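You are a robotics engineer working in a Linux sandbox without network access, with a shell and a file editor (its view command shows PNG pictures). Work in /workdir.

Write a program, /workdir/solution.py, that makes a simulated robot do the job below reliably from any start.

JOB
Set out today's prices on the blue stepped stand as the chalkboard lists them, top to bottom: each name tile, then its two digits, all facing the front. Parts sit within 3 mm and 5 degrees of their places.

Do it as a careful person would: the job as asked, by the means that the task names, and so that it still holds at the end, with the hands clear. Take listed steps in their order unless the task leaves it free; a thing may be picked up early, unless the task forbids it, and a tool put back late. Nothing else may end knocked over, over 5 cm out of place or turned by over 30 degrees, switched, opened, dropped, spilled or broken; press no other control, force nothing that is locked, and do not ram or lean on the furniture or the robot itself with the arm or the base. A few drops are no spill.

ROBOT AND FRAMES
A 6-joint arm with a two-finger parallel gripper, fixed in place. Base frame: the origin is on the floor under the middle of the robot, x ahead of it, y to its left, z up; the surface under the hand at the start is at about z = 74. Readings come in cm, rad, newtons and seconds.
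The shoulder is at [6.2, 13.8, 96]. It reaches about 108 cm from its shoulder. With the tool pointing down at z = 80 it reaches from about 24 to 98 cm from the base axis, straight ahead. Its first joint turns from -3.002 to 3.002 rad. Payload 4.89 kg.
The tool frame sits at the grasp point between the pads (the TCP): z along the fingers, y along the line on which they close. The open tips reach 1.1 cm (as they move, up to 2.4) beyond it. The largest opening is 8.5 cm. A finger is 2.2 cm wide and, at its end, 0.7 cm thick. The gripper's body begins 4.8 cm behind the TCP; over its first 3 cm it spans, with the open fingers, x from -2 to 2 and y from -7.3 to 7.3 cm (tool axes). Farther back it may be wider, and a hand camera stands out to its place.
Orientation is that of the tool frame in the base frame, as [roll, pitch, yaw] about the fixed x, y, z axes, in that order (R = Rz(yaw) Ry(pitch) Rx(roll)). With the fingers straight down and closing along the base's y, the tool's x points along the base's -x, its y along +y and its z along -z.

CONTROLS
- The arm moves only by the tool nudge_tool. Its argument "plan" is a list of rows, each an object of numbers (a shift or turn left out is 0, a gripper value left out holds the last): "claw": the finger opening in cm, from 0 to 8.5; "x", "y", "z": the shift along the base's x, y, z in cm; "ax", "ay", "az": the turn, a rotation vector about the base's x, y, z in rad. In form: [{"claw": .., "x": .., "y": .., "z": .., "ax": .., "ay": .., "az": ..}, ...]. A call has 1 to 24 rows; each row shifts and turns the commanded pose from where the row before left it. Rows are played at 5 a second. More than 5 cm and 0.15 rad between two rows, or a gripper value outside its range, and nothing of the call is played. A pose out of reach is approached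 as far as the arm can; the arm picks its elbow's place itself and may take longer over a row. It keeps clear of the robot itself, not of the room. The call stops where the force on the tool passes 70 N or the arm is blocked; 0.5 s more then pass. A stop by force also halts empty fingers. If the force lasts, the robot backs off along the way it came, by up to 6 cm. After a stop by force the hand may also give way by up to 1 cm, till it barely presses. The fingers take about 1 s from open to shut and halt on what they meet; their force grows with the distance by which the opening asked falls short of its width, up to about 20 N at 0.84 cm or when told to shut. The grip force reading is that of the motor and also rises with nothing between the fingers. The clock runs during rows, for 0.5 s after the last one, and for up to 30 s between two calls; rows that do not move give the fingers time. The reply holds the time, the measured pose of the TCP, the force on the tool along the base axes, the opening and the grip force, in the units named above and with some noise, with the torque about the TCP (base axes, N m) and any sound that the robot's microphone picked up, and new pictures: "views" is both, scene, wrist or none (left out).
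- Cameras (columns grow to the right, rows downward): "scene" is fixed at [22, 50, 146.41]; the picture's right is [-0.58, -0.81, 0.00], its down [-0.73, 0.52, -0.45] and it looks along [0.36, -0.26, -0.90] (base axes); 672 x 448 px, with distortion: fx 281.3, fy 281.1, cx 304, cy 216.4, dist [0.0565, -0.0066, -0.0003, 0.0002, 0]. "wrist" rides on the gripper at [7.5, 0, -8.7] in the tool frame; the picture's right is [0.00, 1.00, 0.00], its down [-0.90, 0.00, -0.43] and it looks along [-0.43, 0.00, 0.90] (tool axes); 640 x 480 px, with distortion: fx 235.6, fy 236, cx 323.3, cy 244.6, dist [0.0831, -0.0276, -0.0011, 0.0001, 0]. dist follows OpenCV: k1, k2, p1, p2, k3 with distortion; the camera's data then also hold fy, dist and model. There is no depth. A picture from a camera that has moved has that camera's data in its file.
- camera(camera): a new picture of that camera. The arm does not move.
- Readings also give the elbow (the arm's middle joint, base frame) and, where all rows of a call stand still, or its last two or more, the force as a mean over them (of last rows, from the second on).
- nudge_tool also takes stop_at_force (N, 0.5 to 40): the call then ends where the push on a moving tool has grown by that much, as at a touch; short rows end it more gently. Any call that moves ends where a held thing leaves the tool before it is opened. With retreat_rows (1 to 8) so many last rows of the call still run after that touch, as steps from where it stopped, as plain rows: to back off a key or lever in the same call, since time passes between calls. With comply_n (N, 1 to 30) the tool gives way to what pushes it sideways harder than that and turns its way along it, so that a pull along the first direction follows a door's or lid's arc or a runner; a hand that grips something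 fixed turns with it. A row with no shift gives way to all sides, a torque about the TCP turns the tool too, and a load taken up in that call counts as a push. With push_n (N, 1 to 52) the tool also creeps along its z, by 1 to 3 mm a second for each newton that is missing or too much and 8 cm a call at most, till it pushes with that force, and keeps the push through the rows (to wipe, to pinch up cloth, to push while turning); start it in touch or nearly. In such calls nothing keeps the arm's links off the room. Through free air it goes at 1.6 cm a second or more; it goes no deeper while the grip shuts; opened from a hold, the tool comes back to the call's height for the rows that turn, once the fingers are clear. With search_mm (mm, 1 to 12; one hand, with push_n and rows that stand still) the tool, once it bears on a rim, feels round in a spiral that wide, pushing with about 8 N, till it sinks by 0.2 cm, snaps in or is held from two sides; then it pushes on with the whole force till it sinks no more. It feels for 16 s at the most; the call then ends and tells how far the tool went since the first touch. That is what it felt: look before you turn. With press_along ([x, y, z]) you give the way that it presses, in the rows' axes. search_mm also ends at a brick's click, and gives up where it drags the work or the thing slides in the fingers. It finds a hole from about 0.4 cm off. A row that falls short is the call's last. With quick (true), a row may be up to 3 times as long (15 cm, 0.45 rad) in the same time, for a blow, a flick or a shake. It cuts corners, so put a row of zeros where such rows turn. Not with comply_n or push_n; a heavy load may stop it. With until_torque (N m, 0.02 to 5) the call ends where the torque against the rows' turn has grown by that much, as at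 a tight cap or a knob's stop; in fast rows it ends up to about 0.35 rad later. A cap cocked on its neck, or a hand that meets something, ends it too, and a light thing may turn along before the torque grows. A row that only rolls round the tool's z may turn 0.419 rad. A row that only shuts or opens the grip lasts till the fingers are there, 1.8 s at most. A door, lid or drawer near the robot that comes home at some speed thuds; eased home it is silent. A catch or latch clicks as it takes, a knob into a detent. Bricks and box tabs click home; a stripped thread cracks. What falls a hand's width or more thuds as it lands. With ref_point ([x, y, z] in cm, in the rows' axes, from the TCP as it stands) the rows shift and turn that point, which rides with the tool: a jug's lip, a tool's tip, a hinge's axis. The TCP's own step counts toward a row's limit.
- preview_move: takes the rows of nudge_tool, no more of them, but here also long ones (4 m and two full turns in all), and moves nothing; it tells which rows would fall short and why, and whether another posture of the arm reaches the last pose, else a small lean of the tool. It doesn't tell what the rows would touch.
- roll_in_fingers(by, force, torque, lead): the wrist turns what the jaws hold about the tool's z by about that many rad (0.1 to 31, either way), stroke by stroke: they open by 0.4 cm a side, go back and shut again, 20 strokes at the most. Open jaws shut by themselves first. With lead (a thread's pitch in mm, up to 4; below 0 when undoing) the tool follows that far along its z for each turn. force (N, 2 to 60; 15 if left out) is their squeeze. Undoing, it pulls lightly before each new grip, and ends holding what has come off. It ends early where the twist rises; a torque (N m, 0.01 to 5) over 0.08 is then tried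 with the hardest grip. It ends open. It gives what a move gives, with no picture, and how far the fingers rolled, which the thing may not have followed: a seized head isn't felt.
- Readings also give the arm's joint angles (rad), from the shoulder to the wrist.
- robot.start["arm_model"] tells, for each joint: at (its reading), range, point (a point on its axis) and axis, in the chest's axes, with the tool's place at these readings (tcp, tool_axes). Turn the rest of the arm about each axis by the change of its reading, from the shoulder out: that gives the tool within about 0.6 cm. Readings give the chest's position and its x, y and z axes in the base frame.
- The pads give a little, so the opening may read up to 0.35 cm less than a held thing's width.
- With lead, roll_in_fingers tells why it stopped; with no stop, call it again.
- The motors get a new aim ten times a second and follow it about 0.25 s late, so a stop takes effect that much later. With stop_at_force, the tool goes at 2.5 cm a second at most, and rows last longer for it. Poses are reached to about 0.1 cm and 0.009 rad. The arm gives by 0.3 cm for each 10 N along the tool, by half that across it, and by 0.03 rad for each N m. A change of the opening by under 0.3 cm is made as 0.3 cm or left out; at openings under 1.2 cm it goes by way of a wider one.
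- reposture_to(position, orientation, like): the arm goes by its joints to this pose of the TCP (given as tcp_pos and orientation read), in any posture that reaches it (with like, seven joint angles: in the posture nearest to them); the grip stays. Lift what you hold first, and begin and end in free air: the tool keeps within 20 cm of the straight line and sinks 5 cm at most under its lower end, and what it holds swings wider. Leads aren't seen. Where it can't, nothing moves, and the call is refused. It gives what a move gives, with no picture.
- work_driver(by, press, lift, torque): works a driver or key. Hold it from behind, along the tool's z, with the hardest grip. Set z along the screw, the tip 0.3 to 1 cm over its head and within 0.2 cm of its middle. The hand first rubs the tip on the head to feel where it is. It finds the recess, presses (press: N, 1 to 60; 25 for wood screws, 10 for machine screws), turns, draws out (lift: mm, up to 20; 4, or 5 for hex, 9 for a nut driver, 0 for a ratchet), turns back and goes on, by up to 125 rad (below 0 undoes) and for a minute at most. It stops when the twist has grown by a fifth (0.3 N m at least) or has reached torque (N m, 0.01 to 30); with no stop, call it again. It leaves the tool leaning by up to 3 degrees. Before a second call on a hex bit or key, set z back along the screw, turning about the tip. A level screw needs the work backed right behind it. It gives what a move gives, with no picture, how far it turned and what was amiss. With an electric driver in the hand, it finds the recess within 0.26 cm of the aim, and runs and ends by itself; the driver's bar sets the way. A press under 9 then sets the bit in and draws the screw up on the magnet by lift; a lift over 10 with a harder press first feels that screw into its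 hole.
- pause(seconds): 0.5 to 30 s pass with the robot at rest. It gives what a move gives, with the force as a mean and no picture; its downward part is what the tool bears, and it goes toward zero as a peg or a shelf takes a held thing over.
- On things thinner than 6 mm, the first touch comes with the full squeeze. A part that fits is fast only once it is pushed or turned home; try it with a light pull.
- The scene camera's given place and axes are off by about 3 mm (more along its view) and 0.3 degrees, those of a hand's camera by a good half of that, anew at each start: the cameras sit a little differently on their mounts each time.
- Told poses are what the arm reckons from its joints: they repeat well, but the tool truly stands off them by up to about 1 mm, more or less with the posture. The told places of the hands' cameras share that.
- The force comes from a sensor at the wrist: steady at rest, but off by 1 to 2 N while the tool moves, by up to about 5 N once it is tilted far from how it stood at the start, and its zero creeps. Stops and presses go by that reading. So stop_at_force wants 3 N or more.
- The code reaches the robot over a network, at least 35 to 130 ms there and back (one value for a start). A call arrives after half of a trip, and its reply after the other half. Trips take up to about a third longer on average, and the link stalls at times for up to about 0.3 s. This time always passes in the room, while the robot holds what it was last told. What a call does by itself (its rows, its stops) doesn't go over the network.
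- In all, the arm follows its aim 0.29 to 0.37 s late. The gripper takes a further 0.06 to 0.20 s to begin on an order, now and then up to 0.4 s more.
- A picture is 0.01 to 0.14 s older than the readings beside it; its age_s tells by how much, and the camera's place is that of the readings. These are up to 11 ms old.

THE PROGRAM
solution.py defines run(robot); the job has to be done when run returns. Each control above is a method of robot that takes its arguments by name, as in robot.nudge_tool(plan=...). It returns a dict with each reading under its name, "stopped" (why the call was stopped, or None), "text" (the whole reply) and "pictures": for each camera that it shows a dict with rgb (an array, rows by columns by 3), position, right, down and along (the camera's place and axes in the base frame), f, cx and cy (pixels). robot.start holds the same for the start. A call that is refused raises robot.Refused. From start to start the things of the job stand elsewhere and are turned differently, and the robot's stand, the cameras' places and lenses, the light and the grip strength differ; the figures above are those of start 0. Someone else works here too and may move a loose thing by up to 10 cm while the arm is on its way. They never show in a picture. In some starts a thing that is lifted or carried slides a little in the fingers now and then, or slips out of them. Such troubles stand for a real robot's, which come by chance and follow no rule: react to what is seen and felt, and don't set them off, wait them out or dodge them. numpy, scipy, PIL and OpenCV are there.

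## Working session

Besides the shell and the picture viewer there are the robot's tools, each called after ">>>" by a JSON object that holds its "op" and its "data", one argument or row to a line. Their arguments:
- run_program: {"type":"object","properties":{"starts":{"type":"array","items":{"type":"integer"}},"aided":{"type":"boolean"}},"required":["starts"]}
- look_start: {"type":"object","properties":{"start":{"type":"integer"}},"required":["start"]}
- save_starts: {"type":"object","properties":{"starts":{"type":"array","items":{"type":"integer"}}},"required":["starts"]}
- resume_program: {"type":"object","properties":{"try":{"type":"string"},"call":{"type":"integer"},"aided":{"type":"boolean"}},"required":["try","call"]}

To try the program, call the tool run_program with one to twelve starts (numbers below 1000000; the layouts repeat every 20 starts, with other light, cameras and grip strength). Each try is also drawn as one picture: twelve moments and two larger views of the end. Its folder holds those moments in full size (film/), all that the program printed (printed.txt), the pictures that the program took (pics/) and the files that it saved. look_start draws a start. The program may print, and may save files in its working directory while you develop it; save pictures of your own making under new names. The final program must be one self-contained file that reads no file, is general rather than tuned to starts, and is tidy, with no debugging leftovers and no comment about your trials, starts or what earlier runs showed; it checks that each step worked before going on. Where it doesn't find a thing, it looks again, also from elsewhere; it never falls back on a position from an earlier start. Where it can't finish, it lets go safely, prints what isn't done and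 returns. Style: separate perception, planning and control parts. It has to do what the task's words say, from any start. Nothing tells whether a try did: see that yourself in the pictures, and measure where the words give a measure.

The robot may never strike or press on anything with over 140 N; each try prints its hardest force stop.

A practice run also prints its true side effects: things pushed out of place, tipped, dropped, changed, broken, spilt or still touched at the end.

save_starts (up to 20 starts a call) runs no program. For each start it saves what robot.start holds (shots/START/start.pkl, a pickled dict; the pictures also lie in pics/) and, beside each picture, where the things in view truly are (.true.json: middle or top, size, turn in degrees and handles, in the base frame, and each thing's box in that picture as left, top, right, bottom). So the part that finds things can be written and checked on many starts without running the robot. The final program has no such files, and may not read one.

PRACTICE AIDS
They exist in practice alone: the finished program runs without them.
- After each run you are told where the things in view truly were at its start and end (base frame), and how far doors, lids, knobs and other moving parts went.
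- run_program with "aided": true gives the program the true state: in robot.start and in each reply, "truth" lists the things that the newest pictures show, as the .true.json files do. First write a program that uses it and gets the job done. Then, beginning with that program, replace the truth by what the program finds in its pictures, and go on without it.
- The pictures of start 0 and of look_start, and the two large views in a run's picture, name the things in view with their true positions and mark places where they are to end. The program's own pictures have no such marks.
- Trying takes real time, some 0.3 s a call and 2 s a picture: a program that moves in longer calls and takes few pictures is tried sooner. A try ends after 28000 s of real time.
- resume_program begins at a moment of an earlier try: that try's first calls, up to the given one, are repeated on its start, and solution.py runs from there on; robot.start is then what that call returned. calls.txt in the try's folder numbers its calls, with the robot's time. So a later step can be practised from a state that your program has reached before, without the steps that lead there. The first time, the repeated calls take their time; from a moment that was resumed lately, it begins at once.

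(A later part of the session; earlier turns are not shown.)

```bash
cd /workdir && cat src/20_views.py src/30_fixtures.py
```

```text
# =============================================================================================
# Perception: pictures, pose search and edge fitting
# =============================================================================================

class View:
    """A picture and its camera. `mount` corrects the told place of a hand camera."""

    def __init__(self, picture, tool=None, opening=None, mount=None):
        self.image = np.asarray(picture["rgb"], np.float32)
        axes = np.array([picture["right"], picture["down"], picture["along"]], float).T
        self.told = make_pose(picture["position"], Rotation.from_matrix(axes).as_matrix())
        self.focal = np.array([picture["f"], picture.get("fy", picture["f"])], float)
        self.centre = np.array([picture["cx"], picture["cy"]], float)
        self.dist = np.array(picture.get("dist", np.zeros(5)), float)
        self.tool = tool
        self.set_mount(np.zeros(6) if mount is None else mount)
        self.free = np.ones(self.image.shape[:2], np.float32)
        if tool is not None:
            for part in hand_parts(opening):
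                self.hide(carry(tool, part), margin=2)

    def set_mount(self, mount):
        self.pose = perturbed(self.told, mount)
        self.eye = self.pose[:3, 3]

    def project(self, points):
        local = (np.asarray(points, float) - self.eye) @ self.pose[:3, :3]
        ideal = local[..., :2] / np.maximum(local[..., 2:], 1e-3)
        x, y = ideal[..., 0], ideal[..., 1]
        k1, k2, p1, p2, k3 = self.dist
        r2 = np.minimum(x * x + y * y, 3.0)
        gain = 1 + r2 * (k1 + r2 * (k2 + r2 * k3))
        x, y = np.clip(x, -9, 9), np.clip(y, -9, 9)
        bent = np.stack([x * gain + 2 * p1 * x * y + p2 * (r2 + 2 * x * x),
                         y * gain + 2 * p2 * x * y + p1 * (r2 + 2 * y * y)], -1)
        return bent * self.focal + self.centre

    def rays(self, pixels):
        matrix = np.array([[self.focal[0], 0, self.centre[0]],
                           [0, self.focal[1], self.centre[1]], [0, 0, 1]])
        ideal = cv2.undistortPoints(np.asarray(pixels, float).reshape(-1, 1, 2), matrix, self.dist)
        return np.c_[ideal[:, 0], np.ones(len(ideal))] @ self.pose[:3, :3].T

    def on_level(self, pixels, z):
        rays = self.rays(pixels)
        return self.eye + rays * (z - self.eye[2]) / np.minimum(rays[:, 2:], -1e-3)

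    def pixel_grid(self, step):
        rows, columns = (np.arange((step - 1) / 2, size, step) for size in self.free.shape)
        return np.stack(np.meshgrid(columns, rows), -1)

    def outline(self, points):
        return cv2.convexHull(np.round(self.project(points)).astype(np.int32))

    def hide(self, corners, margin=1):
        """Mark what lies behind this convex body as unseen."""
        hull = self.outline(corners)
        cv2.fillConvexPoly(self.free, hull, 0)
        cv2.polylines(self.free, [hull], True, 0, 2 * margin + 1)

    def sample(self, points, layer=None):
        return sample_pixels(self.image if layer is None else layer, self.project(points))

    def sees(self, points):
        return self.sample(points, self.free) > 0.99

    def in_sight(self, points, boxes):
        return boxes.first_hit(self.eye, points - self.eye) > 1


def sample_pixels(layer, pixels, blend=cv2.INTER_LINEAR):
    shape = pixels.shape[:-1]
    count = pixels.size // 2
    table = np.resize(pixels.astype(np.float32), (count // 256 + 1, 256, 2))
    values = cv2.remap(layer, table, None, blend).reshape((-1,) + layer.shape[2:])
    return values[:count].reshape(shape + layer.shape[2:])


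def plane_points(pose, xs, zs, y=0.0):
    """Points of an upright plane of a thing, laid out as a picture read from the front."""
    x, z = np.meshgrid(xs, zs)
    return carry(pose, np.stack([x, np.full_like(x, y), z], -1))


def level_points(xs, ys, z):
    x, y = np.meshgrid(xs, ys)
    return np.stack([x, y, np.full_like(x, z)], -1)


def ramp(values, low, high):
    return np.clip((values - low) / (high - low), 0, 1).astype(np.float32)


ALL_ROUND = np.radians(np.arange(-180, 180, 5))
WORK_MIDDLE, WORK_REACH = (65.0, 5.0), 70.0


def search_pose(views, layers, template, z, middle, reach, yaws, cell):
    """Best upright pose at height z for a template, a list of (points, weights).

    Each view's layer is laid on the levels of the template's points, so that trying all places
    at one yaw is a sum of shifted maps. Returns the score and the pose.
    """
    points = np.vstack([group for group, _ in template])
    weights = np.concatenate([np.full(len(group), weight / len(group))
                              for group, weight in template])
    border = int(np.linalg.norm(points[:, :2], axis=1).max() / cell) + 2
    count = 2 * int(reach / cell) + 1
    offsets = (np.arange(count + 2 * border) - border - count // 2) * cell
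    levels, level_of = np.unique(np.round(points[:, 2], 1), return_inverse=True)
    maps = []
    for level in levels:
        plane = level_points(middle[0] + offsets, middle[1] + offsets, z + level)
        total = sum(view.sample(plane, layer * view.free) for view, layer in zip(views, layers))
        seen = sum(view.sample(plane, view.free) for view in views)
        maps.append(total / np.maximum(seen, 1.0))
    best = (-np.inf, None)
    for yaw in yaws:
        cells = np.round(points @ turn("z", yaw).T / cell).astype(int)[:, :2] + border
        score = np.zeros((count, count), np.float32)
        for (i, j), level, weight in zip(cells, level_of, weights):
            score += np.float32(weight) * maps[level][j:j + count, i:i + count]
        row, column = np.unravel_index(score.argmax(), score.shape)
        if score[row, column] > best[0]:
            best = (float(score[row, column]), upright(middle[0] + offsets[border + column],
                                                       middle[1] + offsets[border + row], z, yaw))
    return best


def rectangle_marks(centre, first, second, half_sizes, spacing, keep=0.85):
    """Points on a rectangle's sides, with the sides' directions and outward normals."""
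    marks = []
    for along, across, (half, off) in ((first, second, half_sizes),
                                       (second, first, half_sizes[::-1])):
        steps = np.linspace(-keep, keep, max(3, int(2 * half / spacing))) * half
        for side in (-1, 1):
            marks += [(centre + t * along + side * off * across, along, side * across)
                      for t in steps]
    return np.array(marks)


PROFILE_STEP, EDGE_NOISE = 0.25, 1.0
MOUNT_SLACK = [0.2] * 3 + [0.004] * 3


def edge_profiles(view, marks, span):
    """The picture across each mark, from inside to outside, `span` pixels either way."""
    pixels = view.project(marks[:, 0])
    along = unit(view.project(marks[:, 0] + 0.05 * marks[:, 1]) - pixels)
    normals = np.c_[-along[:, 1], along[:, 0]]
    outward = view.project(marks[:, 0] + 0.05 * marks[:, 2]) - pixels
    normals *= np.where((normals * outward).sum(1) < 0, -1, 1)[:, None]
    offsets = np.arange(-span, span + 0.01, PROFILE_STEP)
    lines = pixels[:, None] + offsets[None, :, None] * normals[:, None]
    profiles = sum(sample_pixels(view.image, lines + shift * along[:, None], cv2.INTER_CUBIC)
                   for shift in (-1, 0, 1)) / 3
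    return profiles, sample_pixels(view.free, lines) > 0.99, offsets, pixels, normals


def find_edges(view, marks, span, respond, least):
    """For each mark, the place near it where `respond` peaks. Returns found, pixels, normals."""
    profiles, seen, offsets, pixels, normals = edge_profiles(view, marks, span + 2.5)
    response = respond(profiles)
    clear = maximum_filter(~seen, size=(1, int(3 / PROFILE_STEP))) == 0
    peaks = (response >= np.roll(response, 1, 1)) & (response > np.roll(response, -1, 1))
    usable = peaks & clear & (np.abs(offsets) <= span) & (response > least)
    ranked = np.where(usable, np.sqrt(np.abs(response)) * np.exp(-0.5 * (offsets / span) ** 2), 0)
    rows, at = np.arange(len(marks)), ranked.argmax(1).clip(1, len(offsets) - 2)
    before, peak, after = (response[rows, at + k] for k in (-1, 0, 1))
    fine = 0.5 * (before - after) / np.minimum(before - 2 * peak + after, -1e-9)
    found = np.where(clear[:, len(offsets) // 2], ranked.max(1) > 0, -1)
    return found, pixels + (offsets[at] + fine.clip(-1, 1) * PROFILE_STEP)[:, None] * normals, normals


def slope(profiles, order=1):
    return gaussian_filter1d(profiles, 0.7 / PROFILE_STEP, axis=1, order=order,
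                             mode="nearest") / PROFILE_STEP ** order


def carry_marks(pose, marks):
    return np.stack([carry(pose, marks[:, 0]), marks[:, 1] @ pose[:3, :3].T,
                     marks[:, 2] @ pose[:3, :3].T], 1)


@dataclass
class Fit:
    pose: np.ndarray
    matched: int            # marks that lie on an edge
    seen: int               # marks in sight
    mount: np.ndarray = None
    fill: float = 1.0       # how well the paint inside the outline agrees, from -1 to 1

    @property
    def share(self):
        return self.matched / max(self.seen, 1)


def fit_pose(views, pose, marks_for, respond, least, spans, slack, mount=None):
    """Move a pose till its marks lie on the pictures' edges.

    marks_for(view, pose) gives the marks in the thing's frame. `slack` says how far the pose
    may move along and about each of its axes. With `mount`, the hand camera's mounting is
    fitted too.
    """
    slack = np.r_[slack, [] if mount is None else MOUNT_SLACK]
    loose = np.flatnonzero(slack)
    change = np.r_[np.zeros(6), [] if mount is None else mount]

    def placed(values):
        change[loose] = values * slack[loose]
        if mount is not None:
            for view in views:
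                view.set_mount(change[6:])
        return perturbed(pose, change[:6])

    def misses(values):
        now = placed(values)
        return np.concatenate([((view.project(carry(now, marks[:, 0])) - pixels) * normals).sum(1)
                               for view, marks, (_, pixels, normals) in zip(views, sets, edges)])

    values = change[loose] / slack[loose]
    for span in spans:
        now = placed(values)
        sets = [marks_for(view, now) for view in views]
        edges = [find_edges(view, carry_marks(now, marks), span, respond, least)
                 for view, marks in zip(views, sets)]
        found = np.concatenate([edge[0] for edge in edges])
        errors = misses(values)
        slopes = np.array([misses(values + 0.01 * way) - errors for way in np.eye(len(loose))]).T * 100
        step = np.zeros(len(loose))
        for scale in span * np.array([0.8, 0.5, 0.3, 0.2, 0.2, 0.2]):
            trust = (found == 1) / (1 + ((errors + slopes @ step) / scale) ** 2) ** 2
            weighted = slopes.T * trust / EDGE_NOISE ** 2
            step = -np.linalg.solve(weighted @ slopes + np.eye(len(loose)), weighted @ errors + values)
        values = values + step
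    matched = (found == 1) & (np.abs(misses(values)) < 0.8)
    return Fit(placed(values), int(matched.sum()), int((found >= 0).sum()),
               None if mount is None else change[6:].copy())


# =============================================================================================
# Perception: the stand
# =============================================================================================

def blueness(image):
    red, green, blue = np.moveaxis(image + 8, -1, 0)
    return ramp(blue / red, 1.5, 2.0) * ramp(blue / green, 1.2, 1.45) * ramp(blue, 40, 65)


def rim_marks(slots):
    return np.vstack([rectangle_marks(slot_rim(step, column), X_AXIS, Y_AXIS,
                                      tile_size(SLOTS[column][0])[:2] / 2 + RIM_MARGIN, 0.8, 0.7)
                      for step, column in slots])


ALL_SLOTS = [(step, column) for step in range(STEPS) for column in range(len(SLOTS))]


def find_stand(views):
    """A rough pose of the stand from its blue treads and dark slots, or None."""
    tread, slots, beside = [], [], []
    for step in range(STEPS):
        y, z = step * STEP_DEEP, step * STEP_RISE
        tread += [grid(np.linspace(STAND_LEFT + 1, STAND_RIGHT - 1, 7), [y - 1.6, y + 1.6], [z])]
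        slots += [grid([-4, -2, 0, 2, 4, 7.4, 9, 12, 13.6], [y], [z])]
        beside += [grid([STAND_LEFT - 1.5, STAND_RIGHT + 1.5], [y], [z])]
    template = [(np.vstack(tread), 1.0), (np.vstack(slots), -0.7), (np.vstack(beside), -0.3)]
    layers = [blueness(view.image) for view in views]
    z = TABLE_Z + RIM_OVER_TABLE
    _, pose = search_pose(views, layers, template, z, WORK_MIDDLE, WORK_REACH, ALL_ROUND, 0.8)
    score, pose = search_pose(views, layers, template, z, pose[:2, 3], 3.0,
                              yaw_of(pose) + np.radians(np.arange(-8, 8.1, 1)), 0.2)
    return pose if score > 0.45 else None


def centre_stand(views, pose):
    """The pose nearby at which the slots' white rims match these close views best."""
    marks = rim_marks(ALL_SLOTS)
    holes = [slot_rim(step, column) + grid([-1, 0, 1], [0], [0]) * (TILE_LENGTH[kind] / 2 - 0.5)
             for step in range(STEPS) for column, (kind, _) in enumerate(SLOTS)]
    template = [(marks[::2, 0], 1.0), (marks[marks[:, 1, 1] > 0.5, 0], 1.0), (np.vstack(holes), -1.0)]
    layers = [ramp(cv2.morphologyEx(view.image.min(2), cv2.MORPH_TOPHAT, np.ones((7, 7))), 20, 70)
              for view in views]
    return search_pose(views, layers, template, pose[2, 3], pose[:2, 3], 5.0,
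                       yaw_of(pose) + np.radians(np.arange(-6, 6.1)), 0.2)[1]


def rim_response(profiles):
    return -slope(profiles.min(2), order=2)


def fit_stand(views, pose, spans, slack, mount=None, slots=ALL_SLOTS):
    marks = rim_marks(slots)
    return fit_pose(views, pose, lambda view, now: marks, rim_response, 6.0, spans, slack, mount)


# =============================================================================================
# Perception: the board
# =============================================================================================

def slateness(image):
    red, green, blue = np.moveaxis(cv2.GaussianBlur(image, (0, 0), 0.8) + 4, -1, 0)
    return (ramp(green / red, 1.0, 1.1) * ramp(green / red, 1.9, 1.6)
            * ramp(blue / green, 0.7, 0.8) * ramp(blue / green, 1.25, 1.12)
            * ramp(green, 20, 32) * ramp(green, 150, 120))


def woodness(image):
    red, green, blue = np.moveaxis(image + 4, -1, 0)
    return ramp(red / blue, 1.15, 1.35) * ramp(red / green, 1.8, 1.5) * ramp(red, 60, 100)


def find_board(views):
    """A rough pose of the board from its dark slate in a wooden frame, or None."""
    lean = slate_pose(np.eye(4))
    wide, high = SLATE_WIDE / 2, SLATE_HIGH / 2
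    heights = np.linspace(1 - high, high - 1, 6)
    slate = np.vstack([grid([1 - wide, 3, 6, wide - 1], [0], heights),
                       grid([-12, -8, -4, 0, 10, 14], [0], heights[[0, -1]])])
    frame = np.vstack([grid([-wide - 0.8, wide + 0.8], [0], heights),
                       grid(np.linspace(-wide, wide, 6), [0], [-high - 0.8, high + 0.8])])
    template = [(carry(lean, slate), 1.0), (carry(lean, frame), -0.6)]
    layers = [slateness(view.image) - 0.5 * woodness(view.image) for view in views]
    z = TABLE_Z + SLATE_OVER_TABLE
    facing_robot = np.radians(np.arange(-180, 21, 5))
    _, pose = search_pose(views, layers, template, z, (85.0, 0.0), WORK_REACH, facing_robot, 0.8)
    score, pose = search_pose(views, layers, template, z, pose[:2, 3], 4.0,
                              yaw_of(pose) + np.radians(np.arange(-8, 8.1, 1)), 0.25)
    return pose if score > 0.3 else None


def fit_board(views, pose):
    marks = carry_marks(slate_pose(np.eye(4)), rectangle_marks(
        np.zeros(3), X_AXIS, Z_AXIS, (SLATE_WIDE / 2, SLATE_HIGH / 2), 1.0, 0.95))
    return fit_pose(views, pose, lambda view, now: marks,
                    lambda profiles: slope(profiles[..., 0] - 0.6 * profiles[..., 2]), 5.0,
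                    (12, 8, 4, 2), (3, 3, 0.5, 0.02, 0.01, 0.15))
```

```bash
cd /workdir && cat src/40_tiles.py src/45_racks.py src/50_reading.py
```

```text
# =============================================================================================
# Perception: tiles
# =============================================================================================

COLOUR_BINS = (90, 20, 20)
BOX_CORNERS = box_corners((-1, -1, -1), (1, 1, 1))
BOX_EDGES = np.array([(i, i | bit) for i in range(8) for bit in (1, 2, 4) if not i & bit])
EDGE_ALONG = np.diff(BOX_CORNERS[BOX_EDGES], axis=1)[:, 0] / 2
EDGE_SIDES = BOX_CORNERS[BOX_EDGES].mean(1)
EDGE_ROUNDING, EDGE_WAYS = 0.16, 8
DISC = cv2.getStructuringElement(cv2.MORPH_ELLIPSE, (5, 5))


def colour_bins(colours):
    """The bins of hue, saturation and log brightness that a table of colours falls in."""
    hsv = cv2.cvtColor(np.clip(colours, 0, 255).astype(np.float32) / 255, cv2.COLOR_RGB2HSV)
    hsv[..., 0] /= 360
    hsv[..., 2] = 1 + np.log(hsv[..., 2].clip(0.05)) / 3
    return tuple(np.moveaxis((hsv.clip(0, 0.999) * COLOUR_BINS).astype(int), -1, 0))


def colour_shares(colours):
    counts = np.zeros(COLOUR_BINS)
    np.add.at(counts, colour_bins(colours[None]), 1 / len(colours))
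    return gaussian_filter(counts, 0.6, mode=("wrap", "nearest", "nearest"))


def backdrop_colours(views, world):
    """How often each colour is seen on and around the table, tiles aside."""
    tiles = sum((tile.box().grown(0.4) for tile in world.others(None)), Boxes())
    colours = []
    for view in views:
        pixels = view.pixel_grid(4).reshape(-1, 2)
        near = np.linalg.norm(view.on_level(pixels, TABLE_Z) - world.stand[:3, 3], axis=1) < 45
        pixels = pixels[near & np.isinf(tiles.first_hit(view.eye, view.rays(pixels)))]
        colours.append(sample_pixels(view.image, pixels[sample_pixels(view.free, pixels) > 0.99]))
    return colour_shares(np.vstack(colours))


def paint_colours(views, tile, world):
    """How often each colour is to be expected on a tile, in any shade and glare."""
    blank = grid(np.linspace(-0.85, 0.85, 9), [-1, 0, 1], [0.85, 1])
    points = carry(tile.pose, blank[(blank[:, 1] == 0) == (blank[:, 2] == 1)] * tile.half)
    solid = world.boxes(tile) + tile.box().grown(-0.02)
    seen = np.vstack([view.sample(points[view.sees(points) & view.in_sight(points, solid)])
                      for view in views])
    random, count = np.random.default_rng(0), 60000
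    light = (seen[random.integers(len(seen), size=count)] / 255) ** 2.2
    light *= np.exp(random.normal(0.1, 0.7, (count, 1)) + random.normal(0, 0.08, (count, 3)))
    light += np.exp(random.normal(-4.5, 1.7, (count, 1))).clip(0, 0.4) * np.exp(random.normal(0, 0.06, (count, 3)))
    return colour_shares(255 * light ** (1 / 2.2) + random.normal(0, 2, (count, 3)))


def paint_evidence(view, tile, world):
    """For each pixel, from -1 (something else) to 1 (this tile's paint)."""
    rivals = [other.paint for other in world.tiles
              if other is not tile and "name" in (tile.kind, other.kind)]
    odds = tile.paint / (world.backdrop + 0.7 * np.max(rivals, 0) + 4e-6)
    table = np.clip(np.log(odds + 1e-3) / 1.5, -1, 1).astype(np.float32)
    return table[colour_bins(cv2.GaussianBlur(view.image, (0, 0), 0.6))]


def paint_patches(view, tile, world):
    """paint_evidence without thin lines, and with the ink filled in."""
    solid = cv2.morphologyEx(paint_evidence(view, tile, world), cv2.MORPH_OPEN, DISC)
    return np.where(binary_fill_holes(solid > 0), np.maximum(solid, 0.3), solid)


def edge_support(view, where):
    """For each of EDGE_WAYS directions, a picture of how near an edge running that way is."""
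    smooth = cv2.GaussianBlur(view.image, (0, 0), 0.8)
    slopes = np.stack([cv2.Sobel(smooth, cv2.CV_16S, *order) for order in ((1, 0), (0, 1))])
    on_edge = where & (cv2.Canny(*slopes, 18, 30, L2gradient=True) > 0)
    doubled = ((slopes[0] + 1j * slopes[1])[on_edge] ** 2).sum(1)
    layers = []
    for way in np.arange(EDGE_WAYS) * np.pi / EDGE_WAYS:
        clear = np.ones(on_edge.shape, np.uint8)
        clear[on_edge] = np.abs(np.angle(-doubled * np.exp(-2j * way))) > 0.75
        distance = cv2.distanceTransform(clear, cv2.DIST_L2, 3)
        layers.append(1 / (1 + (distance / 1.6) ** 2))
    return np.array(layers)


class TileSearch:
    """Scores tile poses near a place by the paint inside their outlines and by their edges."""

    def __init__(self, views, tile, world, place, reach):
        self.views, self.half = views, tile.half
        self.paints, self.sums, self.edges = [], [], []
        solid = world.boxes(tile)
        alike = world.look_alikes(tile).grown(0.1)
        for view in views:
            distance = np.linalg.norm(place - view.eye)
            pixels = view.pixel_grid(2)
            rays = unit(view.rays(pixels))
            near = np.linalg.norm(np.cross(rays, place - view.eye), axis=1) < reach
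            depth, twin = np.zeros((2, len(rays)))
            depth[near] = solid.first_hit(view.eye, rays[near]).clip(0, 1e3)
            twin[near] = alike.first_hit(view.eye, rays[near])
            on_table = view.eye[2] + rays[:, 2] * depth < TABLE_Z + 0.05
            unclaimed, unhidden = (
                view.free * cv2.resize(values.reshape(pixels.shape[:2]).astype(np.float32),
                                       view.free.shape[::-1])
                for values in (twin > depth, on_table + ~on_table * ramp(depth - distance, -3, 1)))
            paint = paint_patches(view, tile, world)
            support = edge_support(view, cv2.dilate(paint, None) > -0.5) - 0.4
            paint *= np.where(paint > 0, unclaimed, unhidden)
            self.paints.append(cv2.GaussianBlur(paint, (0, 0), 1.0))
            self.edges.append(np.vstack(support * np.where(support > 0, view.free, unhidden)))
            self.sums.append(np.cumsum(self.paints[-1], 1) * (distance / view.focal[0]) ** 2)

    @staticmethod
    def enclosed(ends, running):
        """The sum of a layer inside each outline, from its running sums along the rows."""
        top, bottom = ends[..., 1].min((1, 2)), ends[..., 1].max((1, 2))
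        rows = top[:, None] + (bottom - top)[:, None] * np.linspace(0.02, 0.98, 25, dtype="f")
        first, way = ends[:, :, :1], ends[:, :, 1:] - ends[:, :, :1]
        share = (rows[:, None] - first[..., 1]) / (way[..., 1] + 1e-4)
        columns = np.where(np.abs(share - 0.5) <= 0.5, first[..., 0] + share * way[..., 0], np.nan)
        sides = np.nan_to_num([np.fmin.reduce(columns, 1), np.fmax.reduce(columns, 1)]) - 0.5
        values = sample_pixels(running, np.stack([sides.clip(0, running.shape[1] - 1),
                                                  np.stack([rows, rows])], -1))
        return (values[1] - values[0]).mean(1) * (bottom - top)

    def edge_ends(self, view, poses):
        corners = (BOX_CORNERS * (self.half - 0.04)) @ poses[:, :3, :3].transpose(0, 2, 1)
        return view.project(corners + poses[:, None, :3, 3]).astype(np.float32)[:, BOX_EDGES]

    def score(self, poses):
        lowest = poses[:, 2, 3] - np.abs(poses[:, 2, :3]) @ self.half
        total = -20 * (TABLE_Z - 0.15 - lowest).clip(0)
        for view, running, edges in zip(self.views, self.sums, self.edges):
            ends = self.edge_ends(view, poses)
            way = ends[:, :, 1] - ends[:, :, 0]
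            points = ends[:, :, :1] + way[:, :, None] * np.linspace(0.15, 0.85, 6)[:, None]
            height = len(view.free)
            inside = (points[..., 1] > 0) & (points[..., 1] < height - 1)
            layer = np.round(np.arctan2(way[..., 1], way[..., 0]) / np.pi * EDGE_WAYS) % EDGE_WAYS
            points[..., 1] += height * layer[..., None]
            support = (sample_pixels(edges, points) * inside).mean(2)
            eyes = np.einsum("nij,ni->nj", poses[:, :3, :3], view.eye - poses[:, :3, 3])
            facing = (eyes[:, None] * EDGE_SIDES - self.half > 0).sum(2)
            shown = np.choose(facing, (0, 1, 0.8)) * ramp(np.linalg.norm(way, axis=2), 3, 20)
            total += self.enclosed(ends, running) + 2.0 * (shown * support).sum(1)
        return total

    def fill(self, pose):
        """The mean paint evidence inside a pose's outline, from -1 to 1."""
        sums = np.zeros(2)
        for view, paint in zip(self.views, self.paints):
            ends = self.edge_ends(view, pose[None])
            sums += [self.enclosed(ends, np.cumsum(layer, 1))[0] for layer in (paint, np.abs(paint))]
        return sums[0] / max(sums[1], 1.0)

    def climb(self, seeds, spread, rounds=14, prefer=lambda poses: 0):
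        """The best pose reached by ever smaller random steps from the best seeds."""
        random = np.random.default_rng(0)
        poses, scores = seeds, self.score(seeds) + prefer(seeds)
        for size in np.geomspace(1, 0.06, rounds):
            best = np.argsort(-scores)[:int(24 * size ** 0.6)]
            steps = random.normal(size=(len(best), 480 // len(best), 6)) * spread * size
            steps *= random.random(steps.shape) < 0.7
            steps[:, 0] = 0
            tries = perturbed(np.repeat(poses[best], steps.shape[1], 0), steps.reshape(-1, 6))
            scores = (self.score(tries) + prefer(tries)).reshape(len(best), -1)
            poses = tries.reshape(len(best), -1, 4, 4)[np.arange(len(best)), scores.argmax(1)]
            scores = scores.max(1)
        return poses[scores.argmax()]


def tile_marks(view, pose, half, solid):
    """Marks on those edges of a tile that this view shows."""
    eye = carry(np.linalg.inv(pose), view.eye)
    marks = []
    for along, sides in zip(EDGE_ALONG, EDGE_SIDES):
        facing = ((eye * sides - half) / np.linalg.norm(eye))[sides != 0]
        middle = sides * (half - EDGE_ROUNDING)
        if facing.min() > 0.12:
            outward = unit(sides)
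        elif facing.min() <= 0 < facing.max():
            outward = unit(np.cross(along, eye - middle))
            outward *= np.sign(outward @ sides)
        else:
            continue
        length = half @ along - 0.3
        marks += [(middle + EDGE_ROUNDING * outward + t * along, along, outward)
                  for t in np.linspace(-length, length, max(7, int(4 * length)))]
    marks = np.array(marks).reshape(-1, 3, 3)
    return marks[view.in_sight(carry(pose, marks[:, 0]), solid)]


def colour_change(profiles):
    """How fast the colour changes, counted only where it leaves that of the inside."""
    inside = profiles[:, :4].mean(1, keepdims=True)
    behind = np.roll(profiles, int(1.75 / PROFILE_STEP), axis=1)
    likeness = 1 / (1 + (np.linalg.norm(behind - inside, axis=2) / 60) ** 2)
    change = np.linalg.norm(slope(profiles), axis=2)
    peaks = change >= maximum_filter(change, size=(1, 5))
    return change * np.where(maximum_filter(peaks * likeness, size=(1, 5)) > 0.4, 1, 0)


def fit_tile(views, tile, pose, world, slack):
    solid = world.boxes(tile).near(pose[:3, 3], 40.0).grown(-0.05)
    return fit_pose(views, pose, lambda view, now: tile_marks(view, now, tile.half, solid),
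                    colour_change, 4.0, (2.5, 2, 1.5), slack)


def track_tile(views, tile, expected, world, wander):
    """Fit a tile that should be at a pose, but may have wandered along and about its axes."""
    wander = np.array(wander, float)
    corners = BOX_CORNERS * tile.half

    def prefer(poses):
        moves = (poses - expected)[:, :3] @ np.c_[corners, np.ones(8)].T
        far = np.linalg.norm(moves, axis=1).mean(1)
        return 2.0 / (1 + (far / 0.2) ** 2) - 0.4 * far

    search = TileSearch(views, tile, world, expected[:3, 3], 9.0)
    random = np.random.default_rng(0)
    steps = random.normal(size=(1200, 6)) * wander * random.choice([0.1, 0.4, 1.0], (1200, 1))
    pose = search.climb(perturbed(expected, np.r_[np.zeros((1, 6)), steps]), 0.3 * wander, 10, prefer)
    fit = fit_tile(views, tile, pose, world, np.minimum(wander, [0.2] * 3 + [0.04] * 3))
    fit.fill = search.fill(fit.pose)
    return fit


def stray_places(view, tile, world):
    """Places where this view shows a patch of the tile's paint that no other tile explains."""
    paint = paint_patches(view, tile, world) * view.free
    alike = world.look_alikes(tile).grown(0.3)
    for pose, half in zip(alike.poses, alike.halves):
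        corners = carry(pose, BOX_CORNERS * half)
        if ((corners - view.eye) @ view.pose[:3, 2]).min() > 3:
            cv2.fillConvexPoly(paint, view.outline(corners), 0)
    size = 0.45 * tile.half[0] ** 0.5 * view.focal[0] / (view.eye[2] - TABLE_Z)
    paint = paint.clip(0)
    blobs = cv2.GaussianBlur(paint, (0, 0), size) - cv2.GaussianBlur(paint, (0, 0), 5 * size)
    rows, columns = np.nonzero((blobs > 0.3) & (blobs == maximum_filter(blobs, int(8 * size))))
    if not len(rows):
        return []
    rays = unit(view.rays(np.c_[columns, rows]))
    depths = world.boxes(tile).first_hit(view.eye, rays).clip(0, 1e3)
    places = view.eye + rays * (depths[:, None] - 1.5)
    around = cv2.GaussianBlur(paint, (0, 0), 2.5 * size) - cv2.GaussianBlur(paint, (0, 0), 8 * size)
    return [(float(blobs[row, column] + around[row, column]), place)
            for row, column, place in zip(rows, columns, places)
            if np.linalg.norm(place - world.stand[:3, 3]) < 65]


def solve_tile(views, tile, world, place):
    """Fit a tile that lies in any way near a place. Which face is which is left open."""
    steps = np.arange(-7, 7.1, 0.5)
    cells = place + grid(steps, steps, steps)
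    search = TileSearch(views, tile, world, place, 12.0)
    votes = np.array([view.sample(cells, paint) for view, paint in zip(views, search.paints)])
    votes = (votes.mean(0) + votes.min(0)).clip(0) * (cells[:, 2] > TABLE_Z)
    votes = gaussian_filter(votes.reshape((len(steps),) * 3), 1 + tile.half[0] / 2, mode="constant")
    middle = cells[votes.argmax()]

    random = np.random.default_rng(0)
    resting = [turn("z", yaw) @ tipped for yaw in np.arange(0, np.pi, 0.1)
               for tipped in (np.eye(3), turn("x", np.pi / 2), turn("y", np.pi / 2))]
    rotations = np.r_[np.tile(resting, (12, 1, 1)), Rotation.random(3000, random).as_matrix()]
    seeds = make_pose(middle + random.normal(0, 0.5, (len(rotations), 3)), rotations)
    search = TileSearch(views, tile, world, middle, 9.0)
    pose = search.climb(seeds, np.array([0.7] * 3 + [0.25] * 3), 24)
    fit = fit_tile(views, tile, pose, world, [0.3] * 3 + [0.08] * 3)
    fit.fill = search.fill(fit.pose)
    return fit


# =============================================================================================
# Perception: the racks
# =============================================================================================

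def rack_places(kind):
    return grid(RACK_PLACES[kind], GROOVES, [RACK_FLOOR + TILE_HIGH / 2])


def rack_layer(image, kind):
    """High on tiles of this kind, lower on the dark rack, 0 elsewhere."""
    hue, saturation, value = np.moveaxis(cv2.cvtColor(
        cv2.GaussianBlur(image, (0, 0), 0.7) / 255, cv2.COLOR_RGB2HSV), -1, 0)
    yellow, blue, warm = (ramp(np.abs(hue - middle), wide + 6, wide)
                          for middle, wide in ((52, 11), (222, 22), (32, 20)))
    vivid = ramp(saturation - 0.28 * warm, 0.35, 0.5) * ramp(value, 0.12, 0.25) * (1 - blue)
    dark = ramp(value / np.median(value), 0.65, 0.4) * ramp(np.abs(hue - 22), 40, 25)
    return np.maximum(vivid * (yellow if kind == "digit" else 1 - yellow), 0.35 * dark)


def find_rack(views, kind, middle, reach):
    """A rough pose of the rack with tiles of this kind, up to half a turn, or None."""
    half = tile_size(kind) / 2
    body = grid(np.linspace(-0.8, 0.8, int(half[0]) + 1) * half[0], [0], [0.5, half[2] - 0.1])
    places = rack_places(kind)
    long, deep = RACK_LONG / 2 + 2.5, RACK_DEEP / 2 + 2.5
    beside = np.vstack([grid([-long, long], GROOVES, [0]),
                        grid(np.linspace(-long, long, 6), [-deep, deep], [0])])
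    template = [((places[:, None] + body).reshape(-1, 3), 1.0), (beside, -0.7),
                (grid(np.linspace(-11, 11, 6), [-3.5, 3.5], [RACK_FLOOR]), 0.25),
                (np.vstack([places + (0, side * 2, half[2]) for side in (-1, 1)]), -0.3)]
    layers = [rack_layer(view.image, kind) for view in views]
    _, pose = search_pose(views, layers, template, TABLE_Z, middle, reach, ALL_ROUND[:36], 0.7)
    score, pose = search_pose(views, layers, template, TABLE_Z, pose[:2, 3], 2.5,
                              yaw_of(pose) + np.radians(np.arange(-6, 6.1)), 0.15)
    return (score,pose)


def fit_rack(views, kind, pose, places):
    """Fit the rack by the edges of the tiles that stand at these places in it."""
    half = tile_size(kind) / 2
    tiles = Boxes(make_pose(places), np.tile(half - 0.05, (len(places), 1)))

    def marks_for(view, now):
        solid = (tiles + RACK_BOXES.grown(-0.05)).at(now)
        return np.vstack([carry_marks(place, tile_marks(view, now @ place, half, solid))
                          for place in tiles.poses])

    return fit_pose(views, pose, marks_for, colour_change, 4.0, (5, 3, 2), (0.5, 0.5, 0, 0, 0, 0.04))


# =============================================================================================
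# Perception: reading the board and the tiles
# =============================================================================================

INK_CELL = 0.1
HALF_TURNS = [make_pose(rotation=np.diag(signs)) for signs in
              ((1, 1, 1), (-1, 1, -1), (-1, -1, 1), (1, -1, -1))]


def face_picture(views, pose, half, solid):
    """The front of a thing, put together from the views that show it best, and where it shows."""
    xs, zs = (np.arange(INK_CELL / 2 - size, size, INK_CELL) for size in (half[0], half[2]))
    points = plane_points(pose, xs, -zs, -half[1])
    total, weights = np.zeros(points.shape), np.zeros(points.shape[:2])
    for view in views:
        way = view.eye - pose[:3, 3]
        sharpness = -unit(way) @ pose[:3, 1] * view.focal[0] / np.linalg.norm(way)
        if sharpness > 2.0:
            shown = view.sees(points) & view.in_sight(points.reshape(-1, 3), solid).reshape(weights.shape)
            total += view.sample(points) * (shown * sharpness ** 4)[..., None]
            weights += shown * sharpness ** 4
    return (total / np.maximum(weights, 1e-6)[..., None]).astype(np.float32), weights > 0


def tile_ink(views, tile, pose, world):
    """The ink on the side of a tile that this pose calls its front; NaN where it is unseen."""
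    picture, shown = face_picture(views, pose, tile.half, world.boxes(tile).grown(0.05))
    shown[:3], shown[-3:], shown[:, :3], shown[:, -3:] = False, False, False, False
    if shown.mean() < 0.3:
        return np.full(shown.shape, np.nan)
    light = np.sqrt(cv2.cvtColor(picture, cv2.COLOR_RGB2GRAY))
    inked = np.where(shown, light if tile.kind == "name" else -light, np.inf)
    kernel = np.ones((45, 3) if tile.kind == "name" else (13, 13))
    ink = np.where(shown, inked, 0) - np.where(shown, cv2.morphologyEx(inked, cv2.MORPH_OPEN, kernel), 0)
    return np.where(shown, ramp(ink / max(np.percentile(ink[shown], 95), 3.0), 0.2, 0.8), np.nan)


def ink_likeness(first, second):
    """From 0 to 1, how alike two ink pictures are where both are seen."""
    both = ~np.isnan(first + second)
    a, b = (cv2.GaussianBlur(np.where(both, ink, 0), (0, 0), 1.2) for ink in (first, second))
    return float((a * b).sum() / np.sqrt(((a * a).sum() + 8) * ((b * b).sum() + 8)))


def runs_of(flags):
    steps = np.diff(np.r_[0, flags, 0].astype(int))
    return list(zip(np.flatnonzero(steps == 1), np.flatnonzero(steps == -1)))


def lettering(ink):
    """The tallest line of an ink picture, cut close, or None."""
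    ink = np.nan_to_num(ink)
    lines = runs_of((ink > 0.5).any(1))
    top, bottom = max(lines, key=lambda line: line[1] - line[0], default=(0, 0))
    if bottom - top < 1.5 / INK_CELL:
        return None
    columns = np.flatnonzero((ink[top:bottom] > 0.5).any(0))
    return ink[top:bottom, columns[0]:columns[-1] + 1]


def read_board(views, world):
    """The lettering of each line's name and two digits, top to bottom, or None."""
    half = np.array([SLATE_WIDE / 2 - 1, 0, SLATE_HIGH / 2 - 0.7])
    solid = STAND_BOXES.at(world.stand).grown(0.3)
    picture, shown = face_picture(views, slate_pose(world.board), half, solid)
    grey = picture.min(2)
    chalk = np.where(shown, grey - np.median(grey[shown]), 0) if shown.mean() > 0.9 else 0 * grey
    ink = ramp(chalk / max(np.percentile(chalk, 96), 20), 0.25, 0.75)
    split = int(0.68 * ink.shape[1])
    lines = [line for line in runs_of((ink[:, split:] > 0.5).any(1))
             if line[1] - line[0] > 2.0 / INK_CELL][-STEPS:]
    entries = []
    for top, bottom in lines:
        name, price = (lettering(part) for part in np.hsplit(ink[top - 3:bottom + 3], [split]))
        if name is None or price is None:
            return None
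        third = price.shape[1] // 3
        gap = third + int(price.sum(0)[third:-third].argmin())
        entries.append([name, lettering(price[:, :gap]), lettering(price[:, gap:])])
    complete = len(entries) == STEPS and all(part is not None for line in entries for part in line)
    return entries if complete else None


def lettering_difference(first, second, kind):
    """How far two letterings differ, from 0 up; their columns may stretch to meet."""
    wide = 96 if kind == "name" else 20
    a, b = (cv2.GaussianBlur(cv2.resize(ink.astype(np.float32), (wide, 24)), (0, 0), 1.2,
                             borderType=cv2.BORDER_CONSTANT).T for ink in (first, second))
    a, b = ((ink - ink.mean()) / (ink.std() + 1e-3) for ink in (a, b))
    costs = ((a[:, None] - b[None]) ** 2).mean(2)
    totals = np.full((wide + 1, wide + 1), np.inf)
    totals[0, 0] = 0
    band = wide // 10
    for i in range(wide):
        for j in range(max(0, i - band), min(wide, i + band + 1)):
            totals[i + 1, j + 1] = costs[i, j] + min(totals[i, j] + costs[i, j],
                                                     totals[i, j + 1] + 0.3, totals[i + 1, j] + 0.3)
    return float(totals[-1, -1] / (2 * wide))
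```

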